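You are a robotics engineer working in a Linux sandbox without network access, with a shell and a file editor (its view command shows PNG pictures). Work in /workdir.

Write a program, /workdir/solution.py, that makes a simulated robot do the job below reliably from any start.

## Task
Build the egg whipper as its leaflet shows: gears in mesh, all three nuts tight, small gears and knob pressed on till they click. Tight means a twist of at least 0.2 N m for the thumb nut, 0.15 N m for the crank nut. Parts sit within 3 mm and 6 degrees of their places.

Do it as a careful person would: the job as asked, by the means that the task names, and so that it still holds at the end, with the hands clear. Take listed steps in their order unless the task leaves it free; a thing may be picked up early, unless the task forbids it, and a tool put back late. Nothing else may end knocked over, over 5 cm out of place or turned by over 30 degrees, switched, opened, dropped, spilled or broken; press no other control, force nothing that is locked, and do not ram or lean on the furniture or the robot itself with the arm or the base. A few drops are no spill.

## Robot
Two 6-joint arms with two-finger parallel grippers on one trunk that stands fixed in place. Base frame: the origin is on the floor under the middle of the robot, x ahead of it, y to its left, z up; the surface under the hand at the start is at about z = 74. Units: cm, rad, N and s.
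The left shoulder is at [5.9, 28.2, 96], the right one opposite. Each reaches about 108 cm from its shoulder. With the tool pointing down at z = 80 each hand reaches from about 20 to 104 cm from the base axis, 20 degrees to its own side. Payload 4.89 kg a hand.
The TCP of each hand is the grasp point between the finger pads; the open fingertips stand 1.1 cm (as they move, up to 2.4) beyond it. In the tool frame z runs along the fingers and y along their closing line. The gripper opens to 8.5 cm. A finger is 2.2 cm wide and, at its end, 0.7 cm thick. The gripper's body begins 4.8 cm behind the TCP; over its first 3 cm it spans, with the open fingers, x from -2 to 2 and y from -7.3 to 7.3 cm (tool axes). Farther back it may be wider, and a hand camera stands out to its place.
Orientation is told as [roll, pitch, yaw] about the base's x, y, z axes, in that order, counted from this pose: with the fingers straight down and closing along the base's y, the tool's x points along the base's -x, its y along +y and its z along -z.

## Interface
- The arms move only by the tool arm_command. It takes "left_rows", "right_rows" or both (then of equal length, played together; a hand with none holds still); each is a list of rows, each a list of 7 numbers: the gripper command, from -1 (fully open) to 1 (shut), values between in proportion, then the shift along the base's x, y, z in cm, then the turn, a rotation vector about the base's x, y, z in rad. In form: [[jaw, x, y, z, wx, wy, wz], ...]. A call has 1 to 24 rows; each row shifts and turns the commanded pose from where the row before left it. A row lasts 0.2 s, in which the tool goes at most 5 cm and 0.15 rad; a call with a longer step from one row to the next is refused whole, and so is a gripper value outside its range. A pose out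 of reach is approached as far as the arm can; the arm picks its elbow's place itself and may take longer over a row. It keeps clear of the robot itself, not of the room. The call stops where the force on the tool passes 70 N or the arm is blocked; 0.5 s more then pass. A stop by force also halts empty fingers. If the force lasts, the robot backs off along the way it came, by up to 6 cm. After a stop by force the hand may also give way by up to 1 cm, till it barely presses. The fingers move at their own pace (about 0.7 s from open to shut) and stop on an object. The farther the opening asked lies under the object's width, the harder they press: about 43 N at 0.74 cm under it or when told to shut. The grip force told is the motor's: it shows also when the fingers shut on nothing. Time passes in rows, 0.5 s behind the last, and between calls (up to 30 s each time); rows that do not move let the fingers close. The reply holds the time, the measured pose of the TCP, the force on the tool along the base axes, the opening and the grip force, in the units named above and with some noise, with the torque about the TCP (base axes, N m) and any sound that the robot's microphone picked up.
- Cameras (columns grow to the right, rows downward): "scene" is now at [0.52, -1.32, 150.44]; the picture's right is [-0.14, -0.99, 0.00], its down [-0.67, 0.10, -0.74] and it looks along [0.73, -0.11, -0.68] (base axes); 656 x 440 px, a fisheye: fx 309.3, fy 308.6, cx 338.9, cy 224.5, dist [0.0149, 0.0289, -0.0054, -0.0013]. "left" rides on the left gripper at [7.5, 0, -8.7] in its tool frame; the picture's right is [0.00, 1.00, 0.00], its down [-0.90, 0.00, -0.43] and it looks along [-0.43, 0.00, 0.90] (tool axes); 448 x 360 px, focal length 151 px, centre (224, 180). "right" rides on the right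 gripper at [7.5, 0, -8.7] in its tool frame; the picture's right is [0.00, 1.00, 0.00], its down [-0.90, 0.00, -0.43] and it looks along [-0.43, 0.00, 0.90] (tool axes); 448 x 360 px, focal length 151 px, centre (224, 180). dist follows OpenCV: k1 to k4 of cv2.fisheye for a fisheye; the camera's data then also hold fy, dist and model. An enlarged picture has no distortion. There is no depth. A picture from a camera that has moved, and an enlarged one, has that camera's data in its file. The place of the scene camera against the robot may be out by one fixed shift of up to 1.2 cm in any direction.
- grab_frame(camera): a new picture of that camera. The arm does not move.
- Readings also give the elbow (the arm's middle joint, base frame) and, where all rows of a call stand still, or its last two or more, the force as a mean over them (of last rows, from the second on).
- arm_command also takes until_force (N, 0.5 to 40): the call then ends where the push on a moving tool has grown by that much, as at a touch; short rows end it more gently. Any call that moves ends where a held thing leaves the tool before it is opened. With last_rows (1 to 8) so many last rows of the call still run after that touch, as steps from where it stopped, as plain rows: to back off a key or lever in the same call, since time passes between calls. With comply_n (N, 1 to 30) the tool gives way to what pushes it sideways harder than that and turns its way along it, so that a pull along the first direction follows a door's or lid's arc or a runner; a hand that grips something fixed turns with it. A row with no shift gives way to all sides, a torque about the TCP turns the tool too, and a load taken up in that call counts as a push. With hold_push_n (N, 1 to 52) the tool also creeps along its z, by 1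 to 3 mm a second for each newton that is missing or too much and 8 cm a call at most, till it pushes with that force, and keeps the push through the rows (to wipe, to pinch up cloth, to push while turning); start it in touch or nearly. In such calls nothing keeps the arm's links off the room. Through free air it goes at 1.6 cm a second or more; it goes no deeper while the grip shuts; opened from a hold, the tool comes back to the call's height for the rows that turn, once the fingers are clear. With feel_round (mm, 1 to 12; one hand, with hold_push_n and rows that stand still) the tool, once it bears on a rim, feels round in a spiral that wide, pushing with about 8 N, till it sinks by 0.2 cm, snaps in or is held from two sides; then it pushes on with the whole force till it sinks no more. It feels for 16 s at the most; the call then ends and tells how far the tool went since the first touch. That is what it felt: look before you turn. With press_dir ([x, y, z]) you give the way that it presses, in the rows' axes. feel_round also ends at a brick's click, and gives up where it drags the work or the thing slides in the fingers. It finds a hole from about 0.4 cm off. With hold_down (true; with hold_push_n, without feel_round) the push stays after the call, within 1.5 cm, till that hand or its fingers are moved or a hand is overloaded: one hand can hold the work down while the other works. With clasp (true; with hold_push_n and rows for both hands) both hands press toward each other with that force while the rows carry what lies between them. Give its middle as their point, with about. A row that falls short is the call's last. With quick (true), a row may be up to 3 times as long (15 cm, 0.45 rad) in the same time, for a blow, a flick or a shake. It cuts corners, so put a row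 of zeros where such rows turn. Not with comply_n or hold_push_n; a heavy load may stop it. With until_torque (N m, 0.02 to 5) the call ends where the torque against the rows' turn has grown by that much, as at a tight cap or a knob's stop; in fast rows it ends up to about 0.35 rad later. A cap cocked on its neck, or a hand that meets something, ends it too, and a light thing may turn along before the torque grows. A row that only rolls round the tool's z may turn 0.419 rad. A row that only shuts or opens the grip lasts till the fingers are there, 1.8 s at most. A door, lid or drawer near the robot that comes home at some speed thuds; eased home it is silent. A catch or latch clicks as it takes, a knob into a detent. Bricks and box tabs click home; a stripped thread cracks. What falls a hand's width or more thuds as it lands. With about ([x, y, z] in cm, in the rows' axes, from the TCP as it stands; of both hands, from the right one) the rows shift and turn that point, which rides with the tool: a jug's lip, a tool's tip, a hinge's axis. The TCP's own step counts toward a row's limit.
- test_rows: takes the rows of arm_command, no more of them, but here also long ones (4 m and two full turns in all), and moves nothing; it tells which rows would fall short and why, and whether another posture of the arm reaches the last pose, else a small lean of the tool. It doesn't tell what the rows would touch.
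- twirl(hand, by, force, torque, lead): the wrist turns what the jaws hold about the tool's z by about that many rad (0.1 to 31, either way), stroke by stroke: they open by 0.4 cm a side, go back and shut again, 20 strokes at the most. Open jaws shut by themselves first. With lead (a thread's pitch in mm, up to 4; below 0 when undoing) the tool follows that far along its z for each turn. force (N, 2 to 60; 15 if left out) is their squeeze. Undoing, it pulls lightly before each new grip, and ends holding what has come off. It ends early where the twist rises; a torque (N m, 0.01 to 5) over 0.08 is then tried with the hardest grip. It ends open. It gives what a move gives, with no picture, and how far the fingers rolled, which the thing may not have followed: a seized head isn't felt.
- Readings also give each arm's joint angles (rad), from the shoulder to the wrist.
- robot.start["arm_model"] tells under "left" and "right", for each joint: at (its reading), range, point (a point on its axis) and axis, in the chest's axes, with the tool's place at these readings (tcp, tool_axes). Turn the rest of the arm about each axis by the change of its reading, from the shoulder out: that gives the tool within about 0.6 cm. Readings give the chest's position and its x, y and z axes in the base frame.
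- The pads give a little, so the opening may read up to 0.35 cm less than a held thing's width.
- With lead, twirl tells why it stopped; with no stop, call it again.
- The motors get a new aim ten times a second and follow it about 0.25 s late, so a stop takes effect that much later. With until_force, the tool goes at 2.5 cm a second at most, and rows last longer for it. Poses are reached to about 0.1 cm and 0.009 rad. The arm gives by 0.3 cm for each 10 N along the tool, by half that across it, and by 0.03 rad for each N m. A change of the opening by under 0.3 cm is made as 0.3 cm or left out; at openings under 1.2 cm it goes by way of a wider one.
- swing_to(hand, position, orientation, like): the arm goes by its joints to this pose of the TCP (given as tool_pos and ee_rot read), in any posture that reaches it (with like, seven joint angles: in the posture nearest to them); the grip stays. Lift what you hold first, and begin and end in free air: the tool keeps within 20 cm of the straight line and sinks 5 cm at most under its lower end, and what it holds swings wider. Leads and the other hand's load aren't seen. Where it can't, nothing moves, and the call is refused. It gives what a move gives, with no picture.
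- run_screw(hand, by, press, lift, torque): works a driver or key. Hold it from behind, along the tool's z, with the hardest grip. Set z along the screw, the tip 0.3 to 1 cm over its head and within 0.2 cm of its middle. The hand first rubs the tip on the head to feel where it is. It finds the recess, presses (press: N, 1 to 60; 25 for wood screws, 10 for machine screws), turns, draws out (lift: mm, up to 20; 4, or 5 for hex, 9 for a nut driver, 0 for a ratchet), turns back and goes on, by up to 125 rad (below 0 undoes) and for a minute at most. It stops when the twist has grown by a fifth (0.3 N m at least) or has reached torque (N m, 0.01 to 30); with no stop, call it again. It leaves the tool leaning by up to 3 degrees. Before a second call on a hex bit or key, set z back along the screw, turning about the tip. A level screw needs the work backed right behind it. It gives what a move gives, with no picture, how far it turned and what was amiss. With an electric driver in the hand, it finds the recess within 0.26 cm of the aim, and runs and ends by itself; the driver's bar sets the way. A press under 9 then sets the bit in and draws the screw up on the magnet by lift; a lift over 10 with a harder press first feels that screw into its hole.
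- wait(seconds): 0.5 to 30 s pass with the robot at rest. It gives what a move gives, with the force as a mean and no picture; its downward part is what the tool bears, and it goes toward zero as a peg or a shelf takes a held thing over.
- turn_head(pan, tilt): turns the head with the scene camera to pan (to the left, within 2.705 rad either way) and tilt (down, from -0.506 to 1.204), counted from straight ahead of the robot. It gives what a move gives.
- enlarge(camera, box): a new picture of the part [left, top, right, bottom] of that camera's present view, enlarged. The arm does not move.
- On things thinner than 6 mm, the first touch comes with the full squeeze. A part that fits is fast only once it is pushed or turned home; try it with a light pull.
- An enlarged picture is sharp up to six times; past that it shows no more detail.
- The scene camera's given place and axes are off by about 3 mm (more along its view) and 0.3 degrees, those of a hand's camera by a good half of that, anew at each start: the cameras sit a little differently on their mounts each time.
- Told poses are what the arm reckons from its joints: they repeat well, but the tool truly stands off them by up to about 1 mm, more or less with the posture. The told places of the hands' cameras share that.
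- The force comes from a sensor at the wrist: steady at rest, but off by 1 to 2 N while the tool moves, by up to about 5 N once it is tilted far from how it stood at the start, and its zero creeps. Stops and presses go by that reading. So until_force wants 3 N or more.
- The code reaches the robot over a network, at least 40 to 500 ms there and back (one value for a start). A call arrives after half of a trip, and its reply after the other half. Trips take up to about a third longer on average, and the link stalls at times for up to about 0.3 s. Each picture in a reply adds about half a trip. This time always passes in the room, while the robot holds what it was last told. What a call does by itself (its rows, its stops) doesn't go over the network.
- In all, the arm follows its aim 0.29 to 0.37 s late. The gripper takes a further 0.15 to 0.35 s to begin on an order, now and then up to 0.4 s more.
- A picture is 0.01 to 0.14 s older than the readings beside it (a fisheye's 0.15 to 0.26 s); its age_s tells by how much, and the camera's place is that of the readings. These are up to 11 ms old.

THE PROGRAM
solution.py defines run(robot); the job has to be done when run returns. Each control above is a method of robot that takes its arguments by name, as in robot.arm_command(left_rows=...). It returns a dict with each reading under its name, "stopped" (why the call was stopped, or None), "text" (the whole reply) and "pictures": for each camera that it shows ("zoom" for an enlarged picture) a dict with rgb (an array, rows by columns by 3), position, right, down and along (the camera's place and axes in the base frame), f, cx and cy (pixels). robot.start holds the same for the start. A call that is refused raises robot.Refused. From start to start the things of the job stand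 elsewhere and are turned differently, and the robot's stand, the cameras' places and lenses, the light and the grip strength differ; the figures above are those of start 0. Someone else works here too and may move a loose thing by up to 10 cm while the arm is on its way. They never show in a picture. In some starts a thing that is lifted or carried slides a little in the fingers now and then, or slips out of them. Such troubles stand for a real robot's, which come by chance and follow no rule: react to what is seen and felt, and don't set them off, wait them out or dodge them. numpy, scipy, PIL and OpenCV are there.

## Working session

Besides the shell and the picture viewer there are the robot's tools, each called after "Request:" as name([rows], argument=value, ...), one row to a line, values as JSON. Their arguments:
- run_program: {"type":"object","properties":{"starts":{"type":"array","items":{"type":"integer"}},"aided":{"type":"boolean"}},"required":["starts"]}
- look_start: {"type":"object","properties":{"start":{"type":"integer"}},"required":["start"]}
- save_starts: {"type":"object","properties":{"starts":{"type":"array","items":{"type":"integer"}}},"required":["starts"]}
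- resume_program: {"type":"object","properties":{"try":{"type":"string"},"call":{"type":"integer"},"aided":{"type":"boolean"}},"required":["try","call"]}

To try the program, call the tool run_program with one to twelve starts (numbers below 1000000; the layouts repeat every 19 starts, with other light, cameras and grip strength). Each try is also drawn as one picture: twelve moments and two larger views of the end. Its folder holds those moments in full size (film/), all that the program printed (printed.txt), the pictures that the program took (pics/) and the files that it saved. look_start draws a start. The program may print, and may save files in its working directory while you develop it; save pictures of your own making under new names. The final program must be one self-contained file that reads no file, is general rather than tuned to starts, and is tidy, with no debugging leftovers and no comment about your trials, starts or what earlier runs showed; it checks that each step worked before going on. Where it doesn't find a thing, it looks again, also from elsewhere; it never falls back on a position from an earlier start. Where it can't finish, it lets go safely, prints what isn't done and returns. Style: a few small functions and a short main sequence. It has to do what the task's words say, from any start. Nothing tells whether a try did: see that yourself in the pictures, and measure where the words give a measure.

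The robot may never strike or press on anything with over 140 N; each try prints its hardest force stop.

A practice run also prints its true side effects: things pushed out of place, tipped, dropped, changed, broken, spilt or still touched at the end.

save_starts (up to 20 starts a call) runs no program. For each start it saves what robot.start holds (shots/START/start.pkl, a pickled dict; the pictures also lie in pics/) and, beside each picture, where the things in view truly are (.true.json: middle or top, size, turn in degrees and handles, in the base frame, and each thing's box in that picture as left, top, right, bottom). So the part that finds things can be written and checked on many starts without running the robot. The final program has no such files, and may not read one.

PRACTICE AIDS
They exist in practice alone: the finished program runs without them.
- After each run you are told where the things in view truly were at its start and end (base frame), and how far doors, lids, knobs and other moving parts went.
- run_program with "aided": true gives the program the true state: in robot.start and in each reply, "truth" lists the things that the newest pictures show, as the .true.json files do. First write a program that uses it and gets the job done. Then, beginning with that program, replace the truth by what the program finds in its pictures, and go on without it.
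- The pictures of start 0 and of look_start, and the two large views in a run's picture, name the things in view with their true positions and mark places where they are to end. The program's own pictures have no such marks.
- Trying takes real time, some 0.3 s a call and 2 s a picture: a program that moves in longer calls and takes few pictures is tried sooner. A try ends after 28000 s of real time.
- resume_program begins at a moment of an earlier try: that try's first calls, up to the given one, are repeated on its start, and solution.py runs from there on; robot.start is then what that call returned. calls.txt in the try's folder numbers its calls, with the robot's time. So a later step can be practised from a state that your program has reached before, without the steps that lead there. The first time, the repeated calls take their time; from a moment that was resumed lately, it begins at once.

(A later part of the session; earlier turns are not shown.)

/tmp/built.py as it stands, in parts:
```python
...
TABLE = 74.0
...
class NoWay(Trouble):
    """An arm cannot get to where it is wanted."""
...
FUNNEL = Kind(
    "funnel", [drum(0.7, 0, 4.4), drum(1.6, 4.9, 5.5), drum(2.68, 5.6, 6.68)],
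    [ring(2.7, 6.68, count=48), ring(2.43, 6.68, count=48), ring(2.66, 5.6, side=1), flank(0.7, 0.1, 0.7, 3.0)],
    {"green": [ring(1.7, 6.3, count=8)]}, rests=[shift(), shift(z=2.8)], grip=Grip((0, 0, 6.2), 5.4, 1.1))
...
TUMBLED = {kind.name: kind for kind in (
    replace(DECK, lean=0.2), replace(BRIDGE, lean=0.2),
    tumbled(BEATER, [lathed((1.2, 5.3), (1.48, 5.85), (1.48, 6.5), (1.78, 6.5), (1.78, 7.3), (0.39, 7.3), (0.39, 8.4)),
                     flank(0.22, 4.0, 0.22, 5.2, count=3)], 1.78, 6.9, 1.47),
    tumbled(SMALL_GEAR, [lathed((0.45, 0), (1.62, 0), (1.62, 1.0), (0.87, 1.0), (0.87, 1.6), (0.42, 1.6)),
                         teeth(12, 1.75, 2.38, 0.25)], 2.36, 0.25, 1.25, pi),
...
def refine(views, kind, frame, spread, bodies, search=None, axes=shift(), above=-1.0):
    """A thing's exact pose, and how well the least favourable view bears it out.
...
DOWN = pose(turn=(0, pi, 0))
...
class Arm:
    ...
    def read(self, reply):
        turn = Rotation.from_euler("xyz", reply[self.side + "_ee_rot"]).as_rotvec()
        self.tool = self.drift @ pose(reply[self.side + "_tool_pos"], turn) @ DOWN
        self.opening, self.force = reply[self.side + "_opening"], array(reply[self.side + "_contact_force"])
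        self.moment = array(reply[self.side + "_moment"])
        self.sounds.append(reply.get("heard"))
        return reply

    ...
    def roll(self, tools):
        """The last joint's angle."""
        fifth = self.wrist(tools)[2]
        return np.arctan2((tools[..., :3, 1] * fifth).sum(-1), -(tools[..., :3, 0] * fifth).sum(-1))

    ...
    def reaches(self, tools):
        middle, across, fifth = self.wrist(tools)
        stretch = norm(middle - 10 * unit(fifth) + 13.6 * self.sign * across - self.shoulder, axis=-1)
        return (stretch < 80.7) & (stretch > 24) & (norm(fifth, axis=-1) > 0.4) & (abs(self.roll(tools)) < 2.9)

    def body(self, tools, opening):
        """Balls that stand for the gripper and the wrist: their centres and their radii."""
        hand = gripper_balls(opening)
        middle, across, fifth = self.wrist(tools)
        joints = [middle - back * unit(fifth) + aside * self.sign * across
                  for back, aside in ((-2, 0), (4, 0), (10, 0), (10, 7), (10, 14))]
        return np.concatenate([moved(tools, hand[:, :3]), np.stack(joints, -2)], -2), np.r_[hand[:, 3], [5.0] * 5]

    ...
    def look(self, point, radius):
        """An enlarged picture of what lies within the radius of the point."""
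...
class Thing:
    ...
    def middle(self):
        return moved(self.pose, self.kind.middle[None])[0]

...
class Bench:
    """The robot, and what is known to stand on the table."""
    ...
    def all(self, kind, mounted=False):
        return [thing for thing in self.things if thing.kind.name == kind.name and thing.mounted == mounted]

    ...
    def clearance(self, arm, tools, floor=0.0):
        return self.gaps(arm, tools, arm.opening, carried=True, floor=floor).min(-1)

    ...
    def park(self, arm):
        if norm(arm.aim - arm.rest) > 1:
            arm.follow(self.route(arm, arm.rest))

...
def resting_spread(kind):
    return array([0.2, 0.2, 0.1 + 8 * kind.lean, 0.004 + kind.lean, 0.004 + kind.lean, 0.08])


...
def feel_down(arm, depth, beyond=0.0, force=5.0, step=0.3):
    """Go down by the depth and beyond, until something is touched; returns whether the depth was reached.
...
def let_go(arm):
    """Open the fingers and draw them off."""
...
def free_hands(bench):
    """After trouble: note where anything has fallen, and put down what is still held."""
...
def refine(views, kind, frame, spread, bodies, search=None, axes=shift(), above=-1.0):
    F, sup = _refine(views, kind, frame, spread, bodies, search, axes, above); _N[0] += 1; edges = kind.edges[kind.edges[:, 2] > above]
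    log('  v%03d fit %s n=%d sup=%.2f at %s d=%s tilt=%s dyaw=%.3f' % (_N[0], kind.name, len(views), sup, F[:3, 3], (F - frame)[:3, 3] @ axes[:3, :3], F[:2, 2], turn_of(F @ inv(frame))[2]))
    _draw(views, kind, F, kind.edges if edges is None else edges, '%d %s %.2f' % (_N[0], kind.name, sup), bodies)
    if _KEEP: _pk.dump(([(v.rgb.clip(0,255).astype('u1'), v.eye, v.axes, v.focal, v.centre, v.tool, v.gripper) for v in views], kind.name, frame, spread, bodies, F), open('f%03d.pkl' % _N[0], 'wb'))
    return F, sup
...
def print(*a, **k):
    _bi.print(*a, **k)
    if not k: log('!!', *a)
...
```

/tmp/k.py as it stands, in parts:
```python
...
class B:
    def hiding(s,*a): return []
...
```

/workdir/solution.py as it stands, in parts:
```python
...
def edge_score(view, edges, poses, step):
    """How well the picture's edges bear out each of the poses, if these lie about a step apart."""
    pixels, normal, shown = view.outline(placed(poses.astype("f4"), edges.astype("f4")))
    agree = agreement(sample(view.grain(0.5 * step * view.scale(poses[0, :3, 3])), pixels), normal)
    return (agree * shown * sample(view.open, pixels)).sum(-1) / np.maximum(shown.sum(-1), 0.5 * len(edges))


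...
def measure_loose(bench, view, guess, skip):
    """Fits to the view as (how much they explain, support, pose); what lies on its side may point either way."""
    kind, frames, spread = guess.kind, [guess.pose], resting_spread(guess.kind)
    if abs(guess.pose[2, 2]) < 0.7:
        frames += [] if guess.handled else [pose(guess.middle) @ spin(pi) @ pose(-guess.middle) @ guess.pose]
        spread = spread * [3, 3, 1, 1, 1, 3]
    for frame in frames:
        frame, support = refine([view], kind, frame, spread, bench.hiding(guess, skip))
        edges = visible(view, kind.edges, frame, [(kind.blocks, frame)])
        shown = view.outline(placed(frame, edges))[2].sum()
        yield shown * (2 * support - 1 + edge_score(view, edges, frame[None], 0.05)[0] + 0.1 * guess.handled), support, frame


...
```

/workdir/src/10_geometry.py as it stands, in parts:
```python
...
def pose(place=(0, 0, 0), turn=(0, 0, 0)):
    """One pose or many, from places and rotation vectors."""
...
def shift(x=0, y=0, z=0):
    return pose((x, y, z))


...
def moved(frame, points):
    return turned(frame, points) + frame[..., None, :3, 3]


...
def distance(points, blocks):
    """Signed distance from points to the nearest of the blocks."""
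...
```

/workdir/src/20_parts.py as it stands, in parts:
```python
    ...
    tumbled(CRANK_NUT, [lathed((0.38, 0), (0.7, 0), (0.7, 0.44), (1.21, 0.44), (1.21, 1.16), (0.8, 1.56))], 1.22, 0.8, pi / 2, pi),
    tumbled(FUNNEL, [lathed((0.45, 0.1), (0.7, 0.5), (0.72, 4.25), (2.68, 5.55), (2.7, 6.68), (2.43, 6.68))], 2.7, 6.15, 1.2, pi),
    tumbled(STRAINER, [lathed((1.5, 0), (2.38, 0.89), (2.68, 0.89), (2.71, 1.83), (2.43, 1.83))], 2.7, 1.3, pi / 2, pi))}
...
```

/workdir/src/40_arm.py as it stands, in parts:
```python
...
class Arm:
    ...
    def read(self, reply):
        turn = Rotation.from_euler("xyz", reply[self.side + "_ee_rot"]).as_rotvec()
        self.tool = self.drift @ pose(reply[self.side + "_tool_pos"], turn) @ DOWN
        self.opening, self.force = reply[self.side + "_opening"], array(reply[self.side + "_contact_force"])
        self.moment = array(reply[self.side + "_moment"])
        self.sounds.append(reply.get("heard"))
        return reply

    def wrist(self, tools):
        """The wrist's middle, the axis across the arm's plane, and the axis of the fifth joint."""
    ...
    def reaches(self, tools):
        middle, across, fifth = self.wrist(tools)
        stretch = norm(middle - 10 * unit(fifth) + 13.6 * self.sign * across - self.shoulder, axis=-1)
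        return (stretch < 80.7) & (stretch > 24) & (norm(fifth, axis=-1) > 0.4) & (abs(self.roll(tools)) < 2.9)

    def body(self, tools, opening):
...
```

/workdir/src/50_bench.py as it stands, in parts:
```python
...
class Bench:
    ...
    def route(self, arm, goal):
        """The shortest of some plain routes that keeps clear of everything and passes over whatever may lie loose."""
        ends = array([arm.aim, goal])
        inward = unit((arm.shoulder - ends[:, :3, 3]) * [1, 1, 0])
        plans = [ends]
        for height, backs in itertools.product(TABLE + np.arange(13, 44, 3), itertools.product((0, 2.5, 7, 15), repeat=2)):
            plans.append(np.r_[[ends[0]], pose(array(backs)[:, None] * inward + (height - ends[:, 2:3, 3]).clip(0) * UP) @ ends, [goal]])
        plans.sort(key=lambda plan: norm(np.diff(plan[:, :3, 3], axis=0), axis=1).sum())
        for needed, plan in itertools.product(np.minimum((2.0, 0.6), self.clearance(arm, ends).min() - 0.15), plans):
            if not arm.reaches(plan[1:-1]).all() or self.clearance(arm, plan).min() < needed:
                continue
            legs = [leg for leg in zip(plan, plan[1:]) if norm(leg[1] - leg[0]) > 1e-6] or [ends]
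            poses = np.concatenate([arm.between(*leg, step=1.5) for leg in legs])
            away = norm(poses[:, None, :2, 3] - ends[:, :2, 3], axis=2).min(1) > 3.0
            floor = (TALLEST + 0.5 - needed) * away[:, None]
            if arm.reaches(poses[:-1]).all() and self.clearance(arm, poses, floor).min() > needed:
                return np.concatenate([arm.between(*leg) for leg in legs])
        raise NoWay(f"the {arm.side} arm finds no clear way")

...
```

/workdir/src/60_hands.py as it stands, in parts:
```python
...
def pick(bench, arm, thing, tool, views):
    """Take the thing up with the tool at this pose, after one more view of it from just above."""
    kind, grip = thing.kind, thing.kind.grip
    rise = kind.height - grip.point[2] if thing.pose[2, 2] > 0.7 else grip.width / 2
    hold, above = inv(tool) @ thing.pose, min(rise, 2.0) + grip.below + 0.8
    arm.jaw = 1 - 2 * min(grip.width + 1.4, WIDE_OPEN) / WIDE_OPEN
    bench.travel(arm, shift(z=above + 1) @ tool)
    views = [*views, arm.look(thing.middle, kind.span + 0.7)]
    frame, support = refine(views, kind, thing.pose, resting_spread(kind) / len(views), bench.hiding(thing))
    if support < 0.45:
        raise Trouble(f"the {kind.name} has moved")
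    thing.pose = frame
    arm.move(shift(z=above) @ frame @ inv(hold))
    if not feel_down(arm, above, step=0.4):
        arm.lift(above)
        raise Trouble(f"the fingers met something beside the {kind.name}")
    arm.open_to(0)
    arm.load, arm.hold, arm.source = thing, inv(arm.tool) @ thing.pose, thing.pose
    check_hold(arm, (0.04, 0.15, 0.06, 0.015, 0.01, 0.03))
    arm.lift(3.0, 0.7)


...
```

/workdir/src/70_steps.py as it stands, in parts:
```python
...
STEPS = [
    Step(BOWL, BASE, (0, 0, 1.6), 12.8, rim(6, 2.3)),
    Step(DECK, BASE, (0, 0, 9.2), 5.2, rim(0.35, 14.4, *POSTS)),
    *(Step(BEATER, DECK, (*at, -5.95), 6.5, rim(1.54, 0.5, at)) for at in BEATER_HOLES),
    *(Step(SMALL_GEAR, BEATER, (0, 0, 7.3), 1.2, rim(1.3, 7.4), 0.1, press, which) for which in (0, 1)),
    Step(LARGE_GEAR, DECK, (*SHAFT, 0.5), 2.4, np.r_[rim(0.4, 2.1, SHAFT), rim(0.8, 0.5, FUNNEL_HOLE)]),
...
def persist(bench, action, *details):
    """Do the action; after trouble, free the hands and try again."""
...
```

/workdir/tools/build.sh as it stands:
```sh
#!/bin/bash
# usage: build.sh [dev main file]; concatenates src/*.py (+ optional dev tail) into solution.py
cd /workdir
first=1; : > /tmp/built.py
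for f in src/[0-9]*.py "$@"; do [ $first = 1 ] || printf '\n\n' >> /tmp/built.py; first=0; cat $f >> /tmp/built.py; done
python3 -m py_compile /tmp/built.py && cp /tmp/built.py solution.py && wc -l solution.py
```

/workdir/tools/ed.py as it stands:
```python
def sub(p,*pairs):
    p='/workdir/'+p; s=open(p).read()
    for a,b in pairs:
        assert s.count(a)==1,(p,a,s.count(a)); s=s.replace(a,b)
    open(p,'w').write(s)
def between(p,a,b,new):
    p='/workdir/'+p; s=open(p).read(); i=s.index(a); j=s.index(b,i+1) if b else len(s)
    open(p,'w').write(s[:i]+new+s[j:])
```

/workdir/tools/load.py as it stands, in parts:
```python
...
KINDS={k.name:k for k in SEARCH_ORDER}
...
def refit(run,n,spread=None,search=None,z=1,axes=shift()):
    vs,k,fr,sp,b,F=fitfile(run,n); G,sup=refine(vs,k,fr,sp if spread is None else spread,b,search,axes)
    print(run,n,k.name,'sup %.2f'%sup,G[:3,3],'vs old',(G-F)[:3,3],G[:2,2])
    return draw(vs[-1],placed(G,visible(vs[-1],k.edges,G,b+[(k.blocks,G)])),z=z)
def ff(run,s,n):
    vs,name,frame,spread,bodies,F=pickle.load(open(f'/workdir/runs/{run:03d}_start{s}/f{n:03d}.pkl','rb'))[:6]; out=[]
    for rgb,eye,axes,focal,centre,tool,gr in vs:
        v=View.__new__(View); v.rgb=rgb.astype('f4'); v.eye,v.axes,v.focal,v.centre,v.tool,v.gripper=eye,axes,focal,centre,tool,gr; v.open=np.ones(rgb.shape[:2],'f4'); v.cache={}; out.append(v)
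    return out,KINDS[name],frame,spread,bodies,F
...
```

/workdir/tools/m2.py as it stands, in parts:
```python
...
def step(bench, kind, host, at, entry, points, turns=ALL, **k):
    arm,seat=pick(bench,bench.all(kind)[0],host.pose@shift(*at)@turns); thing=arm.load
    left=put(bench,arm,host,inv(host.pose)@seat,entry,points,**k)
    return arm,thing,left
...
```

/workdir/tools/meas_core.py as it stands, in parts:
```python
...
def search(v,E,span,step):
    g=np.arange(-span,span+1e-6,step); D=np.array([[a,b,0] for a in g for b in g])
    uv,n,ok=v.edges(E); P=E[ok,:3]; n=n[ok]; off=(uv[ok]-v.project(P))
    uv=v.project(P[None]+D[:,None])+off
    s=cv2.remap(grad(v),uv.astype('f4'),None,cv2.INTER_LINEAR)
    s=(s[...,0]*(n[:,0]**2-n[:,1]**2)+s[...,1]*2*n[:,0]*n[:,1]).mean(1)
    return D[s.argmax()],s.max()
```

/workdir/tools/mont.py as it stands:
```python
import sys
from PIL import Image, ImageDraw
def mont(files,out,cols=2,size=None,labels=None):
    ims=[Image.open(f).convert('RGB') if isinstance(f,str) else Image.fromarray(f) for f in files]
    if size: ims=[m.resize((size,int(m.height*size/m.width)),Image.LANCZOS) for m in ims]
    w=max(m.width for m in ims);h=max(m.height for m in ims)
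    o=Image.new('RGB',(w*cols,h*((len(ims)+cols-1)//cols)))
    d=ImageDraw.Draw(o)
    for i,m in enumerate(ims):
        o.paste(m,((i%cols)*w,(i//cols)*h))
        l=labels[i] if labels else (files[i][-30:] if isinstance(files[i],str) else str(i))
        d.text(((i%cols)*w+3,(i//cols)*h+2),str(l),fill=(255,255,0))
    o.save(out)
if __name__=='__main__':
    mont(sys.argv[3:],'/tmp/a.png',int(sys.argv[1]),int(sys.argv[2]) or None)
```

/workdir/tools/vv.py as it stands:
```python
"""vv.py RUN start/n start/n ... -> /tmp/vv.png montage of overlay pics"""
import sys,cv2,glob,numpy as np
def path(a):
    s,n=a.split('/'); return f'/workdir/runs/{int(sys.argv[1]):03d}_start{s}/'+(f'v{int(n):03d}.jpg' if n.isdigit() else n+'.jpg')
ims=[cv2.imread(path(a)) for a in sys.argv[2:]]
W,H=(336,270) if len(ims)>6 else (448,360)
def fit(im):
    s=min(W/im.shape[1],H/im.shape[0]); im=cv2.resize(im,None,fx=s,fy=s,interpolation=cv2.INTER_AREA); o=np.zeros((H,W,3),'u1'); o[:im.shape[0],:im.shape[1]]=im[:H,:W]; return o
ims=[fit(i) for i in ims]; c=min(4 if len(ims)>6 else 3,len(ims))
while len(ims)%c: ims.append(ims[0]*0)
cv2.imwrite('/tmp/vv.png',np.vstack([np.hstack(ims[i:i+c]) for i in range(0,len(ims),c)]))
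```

View /tmp/vv.png

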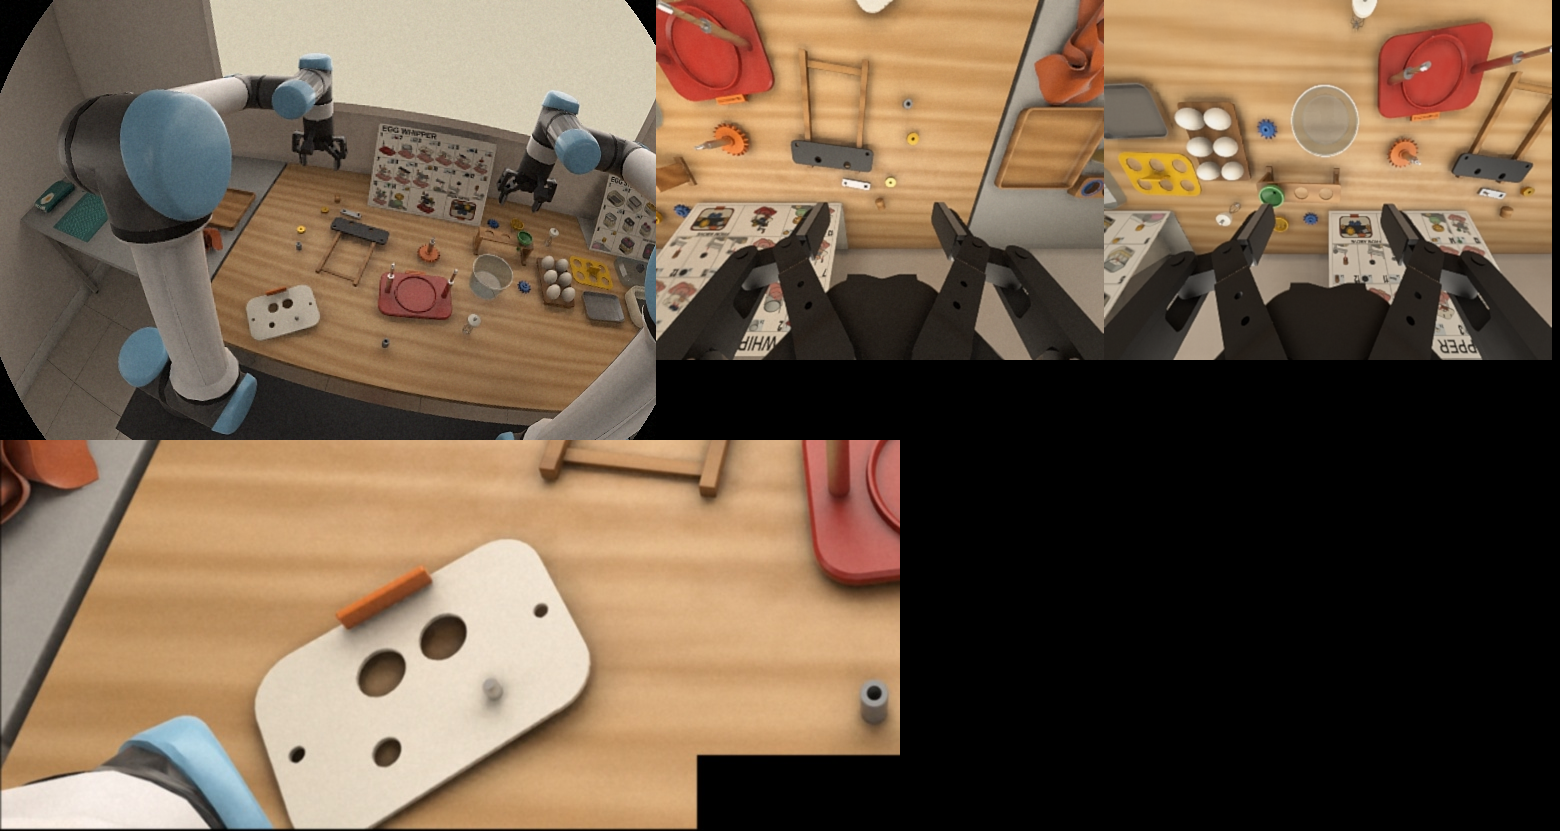

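```bash
cd /workdir && grep -n -A16 "DROP 3 funnel" runs/022_start11/log.txt | cut -c1-170; sed -n 116,122p runs/022_start14/log.txt | cut -c1-150;  sed -n 138,144p runs/022_start14/log.txt | cut -c1-150; python3 tools/vv.py 22 14/67 14/69 14/79 14/81 14/86 14/213
```

```text
132:DROP 3 funnel at [76.  -0.5 83. ]
133-  #412 r777 wait {'seconds': 0.5} z=87.84 F=[ 1.1 -1.1 -0.5] M=[0.12 0.12 0.11] open=6.45  
134-  #413 r777 wait {'seconds': 0.5} z=87.84 F=[ 1.2 -0.7 -0.4] M=[0.07 0.13 0.12] open=6.45  
135-  v054 fit funnel n=1 sup=0.13 at [ 75.013 -14.713  74.007] d=[ 0.061 -0.072  0.007] tilt=[ 0. -0.] dyaw=-0.000
136-  v055 fit funnel n=1 sup=0.66 at [ 75.041 -22.814  74.453] d=[ 0.003  0.095 -0.034] tilt=[0.029 0.932] dyaw=0.001
137-  v056 fit funnel n=1 sup=0.30 at [ 75.108 -11.864  74.478] d=[-0.299 -0.413 -0.008] tilt=[ 0.021 -0.932] dyaw=0.054
138-  v057 fit funnel n=1 sup=0.17 at [ 74.948 -18.023  80.677] d=[-0.098 -0.173 -0.003] tilt=[-0. -0.] dyaw=0.000
139-  INSPECT funnel True [ 75.041 -22.814  74.453] tilt 69 TRUE [([75.3, -19.6, 75.7], 69)]
140-  v058 overview
141-  pick right funnel [ 75.041 -22.814  74.453] tilt 39
142-  v059 fit funnel n=2 sup=0.53 at [ 75.047 -22.808  74.442] d=[ 0.005  0.006 -0.011] tilt=[0.028 0.932] dyaw=0.001
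143-  v060 fit funnel n=1 sup=0.69 at [ 74.985 -22.754  74.505] d=[-0.036  0.035 -0.064] tilt=[0.031 0.936] dyaw=-0.002
144-  v061 fit funnel n=1 sup=0.71 at [ 75.008 -22.73   74.349] d=[-0.154  0.013  0.042] tilt=[0.029 0.934] dyaw=-0.000
145-  v062 fit funnel n=1 sup=0.70 at [ 74.995 -22.739  74.423] d=[-0.099  0.026 -0.01 ] tilt=[0.03  0.935] dyaw=-0.001
146-  v063 fit funnel n=1 sup=0.70 at [ 75.003 -22.731  74.357] d=[-0.148  0.017  0.036] tilt=[0.03  0.934] dyaw=-0.001
147-  held open=5.35
148-  v064 fit funnel n=1 sup=0.72 at [ 74.971 -22.739  77.514] d=[-0.002 -0.005 -0.002] tilt=[0.031 0.936] dyaw=-0.000
  v065 fit crank nut n=1 sup=0.00 at [52.4    0.805 75.21 ] d=[0. 0. 0.] tilt=[-0.554 -0.832] dyaw=-0.000
  v066 fit crank nut n=1 sup=0.00 at [51.514 -0.527 75.21 ] d=[0. 0. 0.] tilt=[0.554 0.832] dyaw=-0.000
  v067 fit crank nut n=1 sup=0.91 at [30.256  8.428 75.567] d=[-0.005 -0.004  0.007] tilt=[0. 0.] dyaw=-0.000
  INSPECT crank nut True [30.256  8.428 75.567] tilt 180 TRUE []
  v068 overview
  pick left crank nut [30.256  8.428 75.567] tilt 61
  v069 fit crank nut n=2 sup=0.39 at [30.351  8.548 75.554] d=[ 0.096  0.119 -0.013] tilt=[ 0. -0.] dyaw=-0.000
  v077 fit crank nut n=1 sup=0.81 at [39.846 12.364 75.229] d=[0.007 0.024 0.019] tilt=[ 1.    -0.019] dyaw=-0.021
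  v078 fit crank nut n=1 sup=0.78 at [41.42  12.362 75.232] d=[-0.019  0.018  0.022] tilt=[-1.    -0.008] dyaw=0.005
  v079 fit crank nut n=1 sup=0.79 at [39.843 12.335 75.231] d=[0.086 0.882 0.021] tilt=[0.999 0.034] dyaw=0.037
  INSPECT crank nut True [39.843 12.335 75.231] tilt 90 TRUE []
  v080 overview
  pick left crank nut [39.843 12.335 75.231] tilt 39
  v081 fit crank nut n=2 sup=0.26 at [39.843 12.332 75.235] d=[-0.    -0.003  0.004] tilt=[0.999 0.034] dyaw=0.000
```

View /tmp/vv.png

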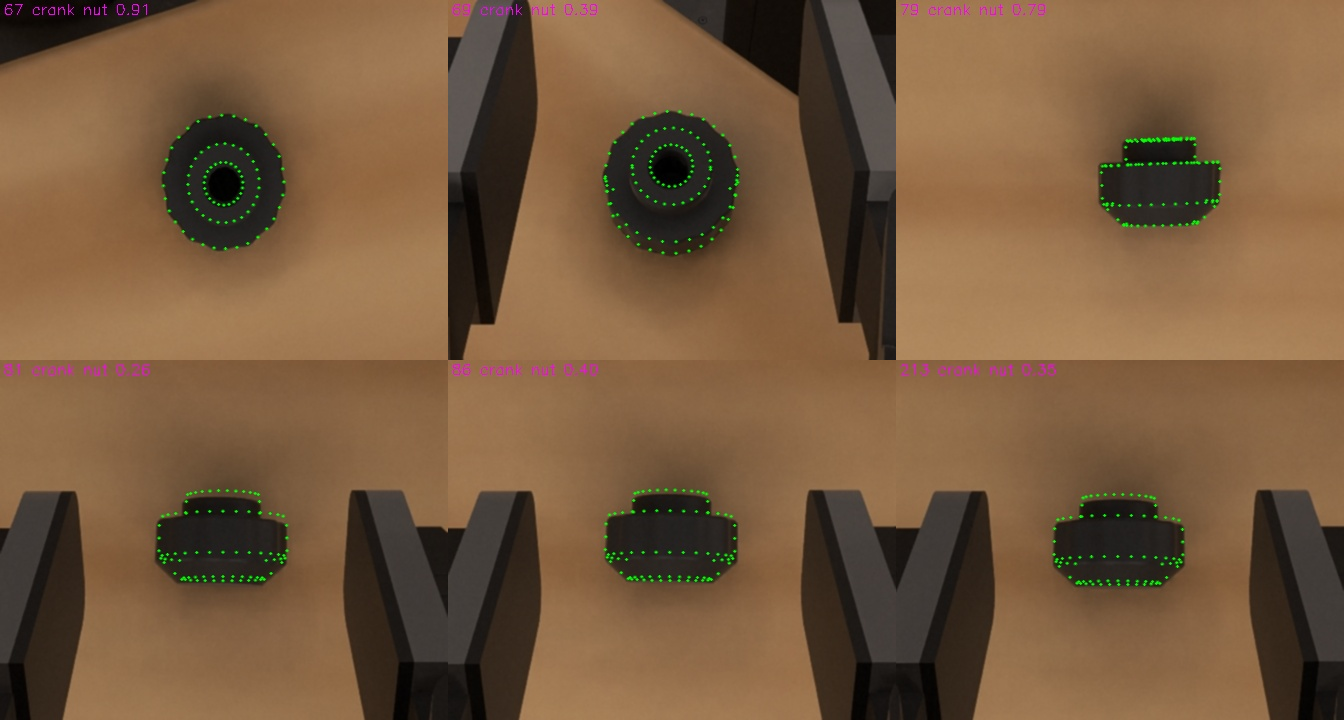

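```bash
cd /workdir && sed -n 149,156p runs/022_start11/log.txt | cut -c1-170; cat tools/load.py | head -40; sed -n 1,60p tools/dry.py
```

```text
  v065 fit funnel n=1 sup=0.71 at [ 74.982 -22.73   77.475] d=[-0.033 -0.016  0.023] tilt=[0.029 0.935] dyaw=0.001
  v066 fit funnel n=1 sup=0.70 at [ 74.985 -22.735  77.498] d=[-0.016 -0.019  0.008] tilt=[0.029 0.936] dyaw=0.001
  v067 fit funnel n=1 sup=0.69 at [ 74.991 -22.738  77.511] d=[-0.005 -0.025  0.   ] tilt=[0.028 0.936] dyaw=0.003
!! Trouble: the right arm finds no clear way.
  #440 r825 wait {'seconds': 0.5} z=80.63 F=[ 0.   0.8 -1.5] M=[-0.14 -0.08  0.01] open=5.35  
  #441 r826 wait {'seconds': 0.5} z=80.63 F=[-0.3  0.9 -1.3] M=[-0.13 -0.11  0.03] open=5.35  
FAILED funnel the right arm finds no clear way
  #442 r837 wait {'seconds': 0.5} z=80.63 F=[-0.3  0.8 -1.5] M=[-0.15 -0.11  0.04] open=5.35  
"""exec the src files into a namespace for offline tests"""
import glob,sys,pickle,json,time
sys.path.insert(0,'/workdir/tools')
from mont import mont
for _f in sorted(glob.glob('/workdir/src/[0-9]*.py')):
    exec(compile(open(_f).read(),_f,'exec'),globals())
np.set_printoptions(precision=3,suppress=True,linewidth=160)
def saved(s): return pickle.load(open(glob.glob(f'/workdir/runs/00[67]_start{19+s}/sv.pkl')[0],'rb'))
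NAMES={'whipper base':'base','whipper bowl':'bowl','gear deck':'deck','bridge plate':'bridge','spacer sleeve':'sleeve','crank arm':'crank','yolk strainer':'strainer','crank knob':'knob'}
def truth(s):
    T={}
    for f in glob.glob(f'/workdir/shots/{s}/pics/*.true.json'):
        for t in json.load(open(f))['things']: T[t['name'],tuple(t['centre'])]=dict(t,name=NAMES.get(t['name'],t['name']))
    return list(T.values())
def draw(v,E,im=None,z=1,col=(0,255,0)):
    if im is None: im=cv2.resize(v.rgb.clip(0,255).astype('u1'),None,fx=z,fy=z,interpolation=cv2.INTER_CUBIC)
    uv,n,ok=v.outline(E)
    for a in uv[ok]: cv2.circle(im,tuple(int(x) for x in ((a+.5)*z-.5)*16),16,col,-1,cv2.LINE_AA,4)
    return im
KINDS={k.name:k for k in SEARCH_ORDER}
def fitfile(run,n):
    vs,name,frame,spread,bodies,F=pickle.load(open(glob.glob(f'/workdir/runs/{run:03d}_*')[0]+f'/f{n:03d}.pkl','rb')); out=[]
    for rgb,eye,axes,focal,centre,tool,gr in vs:
        v=View.__new__(View); v.rgb=rgb.astype('f4'); v.eye,v.axes,v.focal,v.centre,v.tool,v.gripper=eye,axes,focal,centre,tool,gr; v.open=np.ones(rgb.shape[:2],'f4'); v.cache={}; out.append(v)
    return out,KINDS[name],frame,spread,bodies,F
def radial(v,F,z,r0,r1,a0=0,a1=2*pi,x=0,y=0,n=360,m=120):
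    a=np.linspace(a0,a1,n); r=np.linspace(r0,r1,m)
    P=np.stack([x+r[:,None]*np.cos(a),y+r[:,None]*np.sin(a),z+0*r[:,None]*a],-1)
    return sample(v.rgb,v.project(moved(F,P.reshape(-1,3))).reshape(m,n,2)).clip(0,255).astype('u1')
def refit(run,n,spread=None,search=None,z=1,axes=shift()):
    vs,k,fr,sp,b,F=fitfile(run,n); G,sup=refine(vs,k,fr,sp if spread is None else spread,b,search,axes)
    print(run,n,k.name,'sup %.2f'%sup,G[:3,3],'vs old',(G-F)[:3,3],G[:2,2])
    return draw(vs[-1],placed(G,visible(vs[-1],k.edges,G,b+[(k.blocks,G)])),z=z)
def ff(run,s,n):
    vs,name,frame,spread,bodies,F=pickle.load(open(f'/workdir/runs/{run:03d}_start{s}/f{n:03d}.pkl','rb'))[:6]; out=[]
    for rgb,eye,axes,focal,centre,tool,gr in vs:
        v=View.__new__(View); v.rgb=rgb.astype('f4'); v.eye,v.axes,v.focal,v.centre,v.tool,v.gripper=eye,axes,focal,centre,tool,gr; v.open=np.ones(rgb.shape[:2],'f4'); v.cache={}; out.append(v)
    return out,KINDS[name],frame,spread,bodies,F
def viewfile(f):
    v=View.__new__(View); rgb,v.eye,v.axes,v.focal,v.centre,v.tool,v.gripper=pickle.load(open(f,'rb')); v.rgb=rgb.astype('f4'); v.open=np.ones(rgb.shape[:2],'f4'); v.cache={}; return v
"""kinematic dry run of the whole program on the surveyed layouts (no vision, no physics)"""
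exec(open('/workdir/tools/load.py').read())
import os,traceback
from multiprocessing import Pool
def things_of(s):
    f=f'/workdir/cache/things{s}.pkl'
    if not os.path.exists(f):
        d=saved(s); v=View(mosaic([d['scene',i] for i in (4,1,0,2,3,5)])); A=table_extent(v); out=[(t.kind.name,t.pose) for t in survey(v,A)]
        pickle.dump((out,A),open(f,'wb'))
    return pickle.load(open(f,'rb'))
class R:
    class Refused(Exception): pass
    start={s+k:v for s,p in(('left',[69,28,104]),('right',[54,-27,108])) for k,v in (('_tool_pos',p),('_ee_rot',[0,0,0]),('_opening',8.5),('_contact_force',[0,0,0]),('_moment',[0,0,0]))}
ROWS=[0]
def follow(s,poses,**o):
    path=np.r_[[s.aim],poses]; assert norm(np.diff(path[:,:3,3],axis=0),axis=1).max()<5.01 and norm(turn_of(path[1:]@inv(path[:-1])),axis=1).max()<.151
    if not s.reaches(path[-1]): print('  unreachable',s.side,path[-1,:3,3])
    ROWS[0]+=len(poses); s.aim=s.tool=path[-1]; s.opening=(1-s.jaw)*4.25 if not s.load else s.load.kind.grip.width; return {'stopped':None}
Arm.follow=follow; Arm.look=lambda *a:'view'; Arm.twirl=lambda s,*a,**k:{'stopped':'twist'}
def check_hold(arm,*a): arm.load.pose=arm.tool@arm.hold; arm.opening=arm.load.kind.grip.width
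def refine(v,k,F,*a,**o): return F,1
def inspect(bench,arm,thing,tool):
    bench.go_over(arm, tool, thing.outline, thing); return 'view'
def turn_to_fit(*a): pass
def press(b,a): pass
STEPS=[Step(s.kind,s.host,s.place,s.entry,s.marks,s.proud,press if s.finish and s.finish.__name__=='press' else s.finish,s.which,s.droop) for s in STEPS]
def lower_into(arm,seat,step): arm.move(seat@inv(arm.hold)); return True
def set_down(bench,arm,places):
    place=best_seat(bench,arm,places); bench.travel(arm,shift(z=2.0)@place@inv(arm.hold)); arm.move(place@inv(arm.hold)); NOTE.append('relay(%s %d,%d->%d,%d %s)'%(arm.load.kind.name,*P0[0],*place[:2,3],'up' if place[2,2]>.7 else 'lying')); let_go(arm)
_pick=pick; P0=[0]; NOTE=[]
def pick(bench,arm,thing,tool,v):
    P0[0]=thing.pose[:2,3]; NOTE.append('%s%s'%(arm.side[0],'' if tool[2,2]<-.98 else '%.0f'%np.degrees(np.arccos(-tool[2,2])))); _pick(bench,arm,thing,tool,v)
def one(s):
    global overview
    cv2.setNumThreads(1); del NOTE[:]; t0=time.process_time(); ROWS[0]=0
    T,A=things_of(s); TS=pickle.load(open('/workdir/cache/truth_scene.pkl','rb'))[s]; b=Bench(R); b.area=A; t0=time.process_time()
    d=saved(s); V=View(mosaic([d['scene',i] for i in (4,1,0,2,3,5)]))
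    def overview(b):
        for a in b.arms: b.park(a)
        return V
    for k in dict.fromkeys(SEARCH_ORDER):
        tr=[F for n,F,_ in TS if n==k.name]; de=[F for n,F in T if n==k.name]
        use=tr+[F for F in de if not any(norm((F-G)[:2,3])<4 for G in tr)]
        b.things+=[Thing(k,F,k is BASE) for F in use[:SEARCH_ORDER.count(k)]]
    for st in STEPS:
        if not b.all(st.kind): NOTE.append('NO '+st.kind.name); b.things.append(Thing(st.kind,shift(40,30,74)@st.kind.rests[0]))
        try: mount(b,st)
        except Trouble as e: NOTE.append('\n  TROUBLE %s at %s: %s'%(st.kind.name,b.all(st.kind)[0].pose[:3,3],e)); break
        except Exception: NOTE.append(traceback.format_exc()); break
    return '%d cpu%.0f rows%d '%(s,time.process_time()-t0,ROWS[0])+' '.join(NOTE)
if __name__=='__main__':
    for r in Pool(2).imap(one,[int(a) for a in sys.argv[1:]] or range(19)): print(r,flush=True)
```

```bash
cd /workdir && cat > /tmp/stuck.py <<'E'
exec(open('/workdir/tools/load.py').read())
import re
class R:
    start={s+k:v for s,p in(('left',[38,53,112]),('right',[54,-27,108])) for k,v in (('_tool_pos',p),('_ee_rot',[0,0,0]),('_opening',8.5),('_contact_force',[0,0,0]),('_moment',[0,0,0]))}
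st=pickle.load(open('runs/022_start11/state_cal.pkl','rb')); b=Bench(R); b.area=st['area']
b.things=[Thing(KINDS[n],p,m) for n,p,m in st['things']]
blk=[x for x in open('runs/022_start11/full.txt').read().split('\n#') if x.startswith('440 ')][0]
g=lambda k: eval(re.search(k+r': (\[.*?\])',blk).group(1))
a=b.arms[1]; a.tool=a.aim=pose(g('right_tool_pos'),Rotation.from_euler('xyz',g('right_ee_rot')).as_rotvec())@DOWN; a.opening=5.35
f=b.all(FUNNEL)[0]; f.kind=TUMBLED['funnel']; f.pose=ff(22,11,67)[5]; a.load=f; a.hold=inv(a.tool)@f.pose
print(a.tool, a.roll(a.tool))
for h in range(0,30,3):
    T=(shift(z=h)@a.tool)[None]; c,r=a.body(T,5.35)
    out=[]
    for t in b.things:
        if t is f: continue
        d=(distance(moved(inv(t.pose),c),t.kind.blocks)-r).min()
        if d<4: out.append('%s %.1f'%(t.kind.name,d))
    print(h,a.reaches(T),b.clearance(a,T),out)
E
OMP_NUM_THREADS=1 python3 /tmp/stuck.py
```

```text
[[ -0.022  -1.     -0.017  75.31 ]
 [ -0.778   0.028  -0.628 -16.97 ]
 [  0.628   0.     -0.778  80.63 ]
 [  0.      0.      0.      1.   ]] -1.0951523634182088
0 [ True] [0.201] ['rack 3.6']
3 [ True] [-0.199] ['rack 3.9']
6 [ True] [1.807] []
9 [ True] [4.78] []
12 [ True] [7.771] []
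15 [ True] [10.768] []
18 [ True] [13.765] []
21 [ True] [15.775] []
24 [ True] [17.207] []
27 [ True] [18.751] []
```

```bash
cd /workdir && cat tools/ed.py && cp -r src /tmp/src_ctx7 && cat > /tmp/e1.py <<'E'
exec(open('/workdir/tools/ed.py').read())
sub('60_hands','''    views = [*views, arm.look(thing.middle, kind.span + 0.7)]
    frame, support = refine(views, kind, thing.pose, resting_spread(kind) / len(views), bench.hiding(thing))
    if support < 0.45:
''','''    near = [arm.look(thing.middle, kind.span + 0.7)]
    frame, support = refine(views + near, kind, thing.pose, resting_spread(kind) / len(views + near), bench.hiding(thing))
    if support < 0.75 and views:
        alone = refine(near, kind, thing.pose, resting_spread(kind), bench.hiding(thing))
        frame, support = alone if alone[1] > support + 0.1 else (frame, support)
    if support < 0.45:
''')
sub('40_arm','''        return (stretch < 80.7) & (stretch > 24) & (norm(fifth, axis=-1) > 0.4) & (abs(self.roll(tools)) < 2.9)
''','''        off_trunk = middle[..., 0] > 25 - 0.5 * self.sign * middle[..., 1].clip(-18, 18)
        return (stretch < 80.7) & (stretch > 24) & off_trunk & (norm(fifth, axis=-1) > 0.4) & (abs(self.roll(tools)) < 2.9)
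''')
sub('40_arm','''                break
        return reply
''','''                break
        if "out of reach" in reply["text"] and norm(self.aim - self.tool) > 0.4:
            self.aim = self.tool
            raise NoWay(f"the {self.side} arm falls short")
        return reply
''')
sub('50_bench','np.minimum((2.0, 0.6), self','np.minimum((2.0, 0.6, -0.7), self')
sub('20_parts','2.7, 6.15, 1.2, pi)','2.7, 6.15, pi / 2, 1.2, pi)')
E
python3 /tmp/e1.py; cat /tmp/k.py | head -40
```

```text
def sub(p,*pairs):
    p='/workdir/'+p; s=open(p).read()
    for a,b in pairs:
        assert s.count(a)==1,(p,a,s.count(a)); s=s.replace(a,b)
    open(p,'w').write(s)
def between(p,a,b,new):
    p='/workdir/'+p; s=open(p).read(); i=s.index(a); j=s.index(b,i+1) if b else len(s)
    open(p,'w').write(s[:i]+new+s[j:])
exec(open('/workdir/tools/load.py').read())
class B:
    def hiding(s,*a): return []
def classify(v,k,c):
    out=[]
    for rest in k.rests:
        f=candidates(v,k,square(c,4),3,[rest])
        if f: out+=[(m,sup,np.degrees(np.arccos(F[2,2].clip(-1,1))),f[0][0]) for m,sup,F in measure_loose(B(),v,Thing(k,f[0][1]),None)]
    return sorted(out,reverse=True)
for f in sorted(glob.glob('runs/021_*/d*_true.pkl'),key=lambda f:pickle.load(open(f,'rb'))[0]):
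    name,seat,T=pickle.load(open(f,'rb'))
    if name not in TUMBLED or not T: continue
    v=viewfile(f.replace('true','near')); t0=time.time()
    print(f[14:-9],name,T[0]['tilt'],' | '.join('%.0f s%.2f t%.0f c%.2f'%o for o in classify(v,TUMBLED[name],array(T[0]['centre']))),'%.1fs'%(time.time()-t0))Traceback (most recent call last):
  File "/tmp/e1.py", line 2, in <module>
    sub('60_hands','''    views = [*views, arm.look(thing.middle, kind.span + 0.7)]
    ~~~^^^^^^^^^^^^^^^^^^^^^^^^^^^^^^^^^^^^^^^^^^^^^^^^^^^^^^^^^^^^^^^^^^^^^^^^^^^^
        frame, support = refine(views, kind, thing.pose, resting_spread(kind) / len(views), bench.hiding(thing))
        ^^^^^^^^^^^^^^^^^^^^^^^^^^^^^^^^^^^^^^^^^^^^^^^^^^^^^^^^^^^^^^^^^^^^^^^^^^^^^^^^^^^^^^^^^^^^^^^^^^^^^^^^
    ...<6 lines>...
        if support < 0.45:
        ^^^^^^^^^^^^^^^^^^
    ''')
    ^^^^
  File "<string>", line 2, in sub
FileNotFoundError: [Errno 2] No such file or directory: '/workdir/60_hands'
```

```bash
cd /workdir && cat >> tools/ed.py <<'E'
def s1(name,a,b): sub('src/%s.py'%name,(a,b))
E
sed -i 's/^sub(/s1(/' /tmp/e1.py && cat >> /tmp/e1.py <<'E'
between('src/70_steps.py','def persist',None,'''def persist(bench, action, *details):
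    """Do the action; after trouble, free the hands and try again. Returns whether it was done."""
    for attempt in range(6):
        try:
            if attempt:
                free_hands(bench)
            action(bench, *details)
            return True
        except (Trouble, bench.robot.Refused) as trouble:
            print(f"Trouble: {trouble}.")
    return False


def withdraw(bench):
    """Let go of whatever is still held, on the table or on what lies below it, and take both arms away."""
    with suppress(Trouble, bench.robot.Refused):
        free_hands(bench)
    for arm in sorted(bench.arms, key=lambda arm: not arm.load):
        with suppress(Trouble, bench.robot.Refused):
            if arm.load:
                feel_down(arm, arm.tool[2, 3] - TABLE)
                let_go(arm)
            bench.park(arm)


def run(robot):
    bench, to_do = Bench(robot), list(STEPS)
    if persist(bench, take_stock):
        while to_do and persist(bench, mount, to_do[0]):
            to_do.pop(0)
    withdraw(bench)
    print(f"Not mounted: {', '.join(step.kind.name for step in to_do)}." if to_do else "The egg whipper is built.")
''')
E
python3 /tmp/e1.py && OMP_NUM_THREADS=1 python3 /tmp/k.py 2>&1 | cut -c1-170
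```

```text
9/d10 beater 0 126 s1.00 t0 c0.50 | 45 s0.63 t0 c0.49 | -72 s0.20 t84 c0.30 | -93 s0.14 t84 c0.30 0.6s
9/d01 beater 84 126 s0.62 t84 c0.48 | 1 s0.42 t0 c0.14 | -44 s0.22 t0 c0.15 | -62 s0.24 t84 c0.48 0.5s
10/d01 beater 0 119 s0.99 t0 c0.46 | 55 s0.70 t0 c0.45 | -58 s0.24 t84 c0.30 | -104 s0.09 t84 c0.30 0.6s
12/d10 beater 0 119 s1.00 t0 c0.48 | 7 s0.41 t0 c0.49 | -67 s0.22 t84 c0.29 | -107 s0.09 t84 c0.29 0.6s
12/d01 beater 0 121 s1.00 t0 c0.46 | 39 s0.60 t0 c0.45 | -44 s0.27 t84 c0.30 | -59 s0.24 t84 c0.30 0.6s
8/d01 beater 0 109 s1.00 t0 c0.44 | 37 s0.61 t0 c0.44 | -42 s0.30 t84 c0.29 | -73 s0.20 t84 c0.29 0.6s
9/d07 funnel 69 194 s0.71 t69 c0.64 | 40 s0.48 t90 c0.54 | 8 s0.34 t90 c0.54 | -12 s0.39 t180 c0.21 | -23 s0.32 t0 c0.14 | -28 s0.26 t69 c0.64 | -34 s0.26 t0 c0.16 1.6s
10/d07 funnel 69 197 s0.71 t69 c0.53 | 30 s0.48 t90 c0.35 | -10 s0.34 t69 c0.53 | -18 s0.31 t90 c0.35 | -31 s0.31 t0 c0.10 | -34 s0.31 t180 c0.16 | -48 s0.21 t0 c0.11 1.4
12/d07 funnel 69 190 s0.69 t69 c0.54 | 50 s0.53 t90 c0.41 | -12 s0.34 t0 c0.12 | -13 s0.34 t0 c0.14 | -18 s0.30 t69 c0.54 | -29 s0.27 t90 c0.41 | -29 s0.29 t180 c0.20 1.4
8/d07 funnel 0 179 s1.00 t0 c0.65 | 6 s0.42 t69 c0.33 | 3 s0.38 t0 c0.30 | -4 s0.40 t90 c0.33 | -34 s0.23 t180 c0.36 | -38 s0.32 t69 c0.33 | -47 s0.31 t90 c0.33 2.0s
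10/d00 sleeve 0 122 s1.00 t0 c0.77 | 36 s0.56 t90 c0.33 | 31 s0.53 t90 c0.33 0.3s
12/d06 sleeve 90 118 s0.93 t90 c0.72 | 118 s0.93 t90 c0.72 | 17 s0.55 t0 c0.34 0.3s
12/d00 sleeve 90 118 s0.92 t90 c0.70 | 114 s0.89 t90 c0.70 | 16 s0.55 t0 c0.32 0.3s
8/d06 sleeve 90 115 s0.91 t90 c0.73 | 115 s0.91 t90 c0.73 | 7 s0.48 t0 c0.28 0.3s
8/d00 sleeve 90 114 s0.91 t90 c0.72 | 112 s0.91 t90 c0.72 | 4 s0.46 t0 c0.28 0.3s
9/d11 small gear 0 258 s0.89 t0 c0.92 | 188 s0.89 t180 c0.87 | 38 s0.55 t72 c0.28 | -19 s0.35 t72 c0.28 0.6s
9/d02 small gear 0 237 s0.89 t0 c0.94 | 184 s0.88 t180 c0.85 | 56 s0.62 t72 c0.29 | -23 s0.33 t72 c0.29 0.6s
10/d11 small gear 0 243 s0.86 t0 c0.90 | 178 s0.87 t180 c0.82 | 24 s0.50 t72 c0.27 | -13 s0.38 t72 c0.27 0.6s
10/d02 small gear 0 254 s0.89 t0 c0.91 | 187 s0.89 t180 c0.83 | 43 s0.58 t72 c0.30 | -24 s0.34 t72 c0.30 0.6s
12/d11 small gear 0 247 s0.89 t0 c0.92 | 189 s0.89 t180 c0.84 | 50 s0.58 t72 c0.29 | -15 s0.36 t72 c0.29 0.6s
12/d02 small gear 0 186 s0.88 t180 c0.85 | 182 s0.78 t0 c0.73 | 50 s0.58 t72 c0.29 | -12 s0.38 t72 c0.29 0.6s
8/d02 small gear 180 184 s0.85 t180 c0.74 | 101 s0.57 t0 c0.68 | -39 s0.27 t72 c0.23 | -50 s0.23 t72 c0.23 0.6s
9/d09 strainer 0 183 s1.00 t0 c0.70 | 71 s0.52 t180 c0.69 | 27 s0.47 t90 c0.25 | -5 s0.35 t90 c0.25 0.6s
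10/d09 strainer 0 177 s1.00 t0 c0.65 | 78 s0.58 t180 c0.59 | -18 s0.35 t90 c0.21 | -35 s0.30 t90 c0.21 0.6s
12/d09 strainer 0 197 s1.00 t0 c0.66 | 99 s0.61 t180 c0.68 | -27 s0.32 t90 c0.23 | -53 s0.22 t90 c0.23 0.6s
8/d09 strainer 180 191 s0.95 t180 c0.57 | 110 s0.81 t0 c0.59 | -38 s0.27 t90 c0.26 | -44 s0.24 t90 c0.26 0.6s
9/d12 thumb nut 180 164 s1.00 t180 c1.00 | 96 s0.89 t0 c0.99 | 28 s0.50 t90 c0.38 | 11 s0.43 t90 c0.38 0.6s
10/d12 thumb nut 180 182 s0.96 t180 c0.88 | 95 s0.81 t0 c0.81 | 57 s0.65 t90 c0.45 | 16 s0.47 t90 c0.45 0.6s
10/d03 thumb nut 0 111 s1.00 t0 c0.63 | 6 s0.44 t90 c0.36 | -13 s0.27 t180 c0.51 | -78 s0.18 t90 c0.36 0.6s
12/d12 thumb nut 180 154 s0.99 t180 c0.90 | 106 s1.00 t0 c0.85 | -13 s0.33 t90 c0.42 | -36 s0.26 t90 c0.42 0.6s
12/d03 thumb nut 0 111 s1.00 t0 c0.62 | 12 s0.43 t90 c0.35 | -1 s0.38 t90 c0.35 | -4 s0.32 t180 c0.51 0.6s
8/d12 thumb nut 0 109 s1.00 t0 c0.60 | 96 s0.78 t90 c0.42 | 68 s0.70 t90 c0.42 | 1 s0.35 t180 c0.50 0.6s
8/d03 thumb nut 180 148 s0.99 t180 c0.84 | 107 s1.00 t0 c0.80 | 30 s0.51 t90 c0.38 | -19 s0.36 t90 c0.38 0.6s
```

```bash
cd /workdir && cat > /tmp/e2.py <<'E'
exec(open('/workdir/tools/ed.py').read())
s1('55_finding','''        yield shown * (2 * support - 1 + edge_score(view, edges, frame[None], 0.05)[0] + 0.1 * guess.handled), support, frame
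''','''        bonus = 0.1 * guess.handled + 0.12 * (frame[2, 2] > 0.7)
        yield shown * (2 * support - 1 + edge_score(view, edges, frame[None], 0.05)[0] + bonus), support, frame
''')
E
python3 /tmp/e2.py
OMP_NUM_THREADS=1 python3 tools/dry.py 2>&1 | cut -c1-220; tools/build.sh tools/dev.py; wc -l solution.py
```

```text
0 cpu15 rows1131 r l r r l r r l l l l l l l l32 relay(knob 56,34->37,33 up) r r r
1 cpu15 rows1063 r l r r r r r l l l l l l l l39 relay(knob 60,39->38,34 up) r r r
2 cpu15 rows1233 r l r r r r r l l l l NO thumb nut r l r l32 relay(knob 86,2->74,33 up) l r r20
3 cpu17 rows1188 r l r r l r r l l l l NO thumb nut r l l relay(crank nut 72,7->58,22 up) l l39 relay(knob 85,41->75,42 up) l r r
4 cpu16 rows1104 r l r r r r r l l l l l l l l39 relay(knob 70,43->53,42 up) l r r
5 cpu17 rows1245 r l r r r r r l l l l relay(thumb nut 95,14->77,-8 up) r l r l l39 relay(knob 63,30->47,22 up) l r r
6 cpu13 rows1146 r l r r r r relay(small gear 97,-36->51,-17 up) r r l l l l l l l l39 relay(knob 96,27->46,-1 up) r r r29
7 cpu14 rows1075 r l r r r r r l l l l l l l l32 relay(knob 80,22->53,21 up) l r r
8 cpu12 rows1058 r l r r r r l l l l l l l r l39 relay(knob 72,48->50,28 up) l r r
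9 cpu14 rows1096 r l r r l r r l l l l l l l l49 relay(knob 89,18->59,32 up) l r r
10 cpu14 rows1026 r l r r r r r l l l l l l l l49 relay(knob 65,37->47,7 up) l r r
11 cpu12 rows1114 r r r r r r r l l l l l l NO crank nut r l39 relay(knob 83,26->49,34 up) l r r
12 cpu13 rows1191 r l r r l r r l l l l l r l l39 relay(knob 82,27->36,22 up) l r r
13 cpu13 rows1032 r l r r r r r l l l l l l l l r r
14 cpu14 rows1114 r l r r20 r r r r l l l l l l relay(crank nut 95,24->47,29 up) l l39 relay(knob 86,22->47,29 up) l r r
15 cpu20 rows1247 r l r r r r relay(small gear 100,-42->55,-38 up) r r l l l l l l l r relay(knob 84,-2->48,4 lying) l39 relay(knob 48,4->39,-14 up) r r r
16 cpu14 rows1105 r l r r r r r l l l l l l r l39 relay(knob 91,21->48,29 up) l r r
17 cpu16 rows1257 r l r l r relay(small gear 96,-31->39,-14 up) r r r l l l l l r l l49 relay(knob 57,44->48,26 up) l r r
18 cpu16 rows1201 r l r r r relay(small gear 34,-21->37,-32 up) l r r l l l l r r r l49 relay(knob 64,29->36,-12 up) r r r
1655 solution.py
1655 solution.py
```

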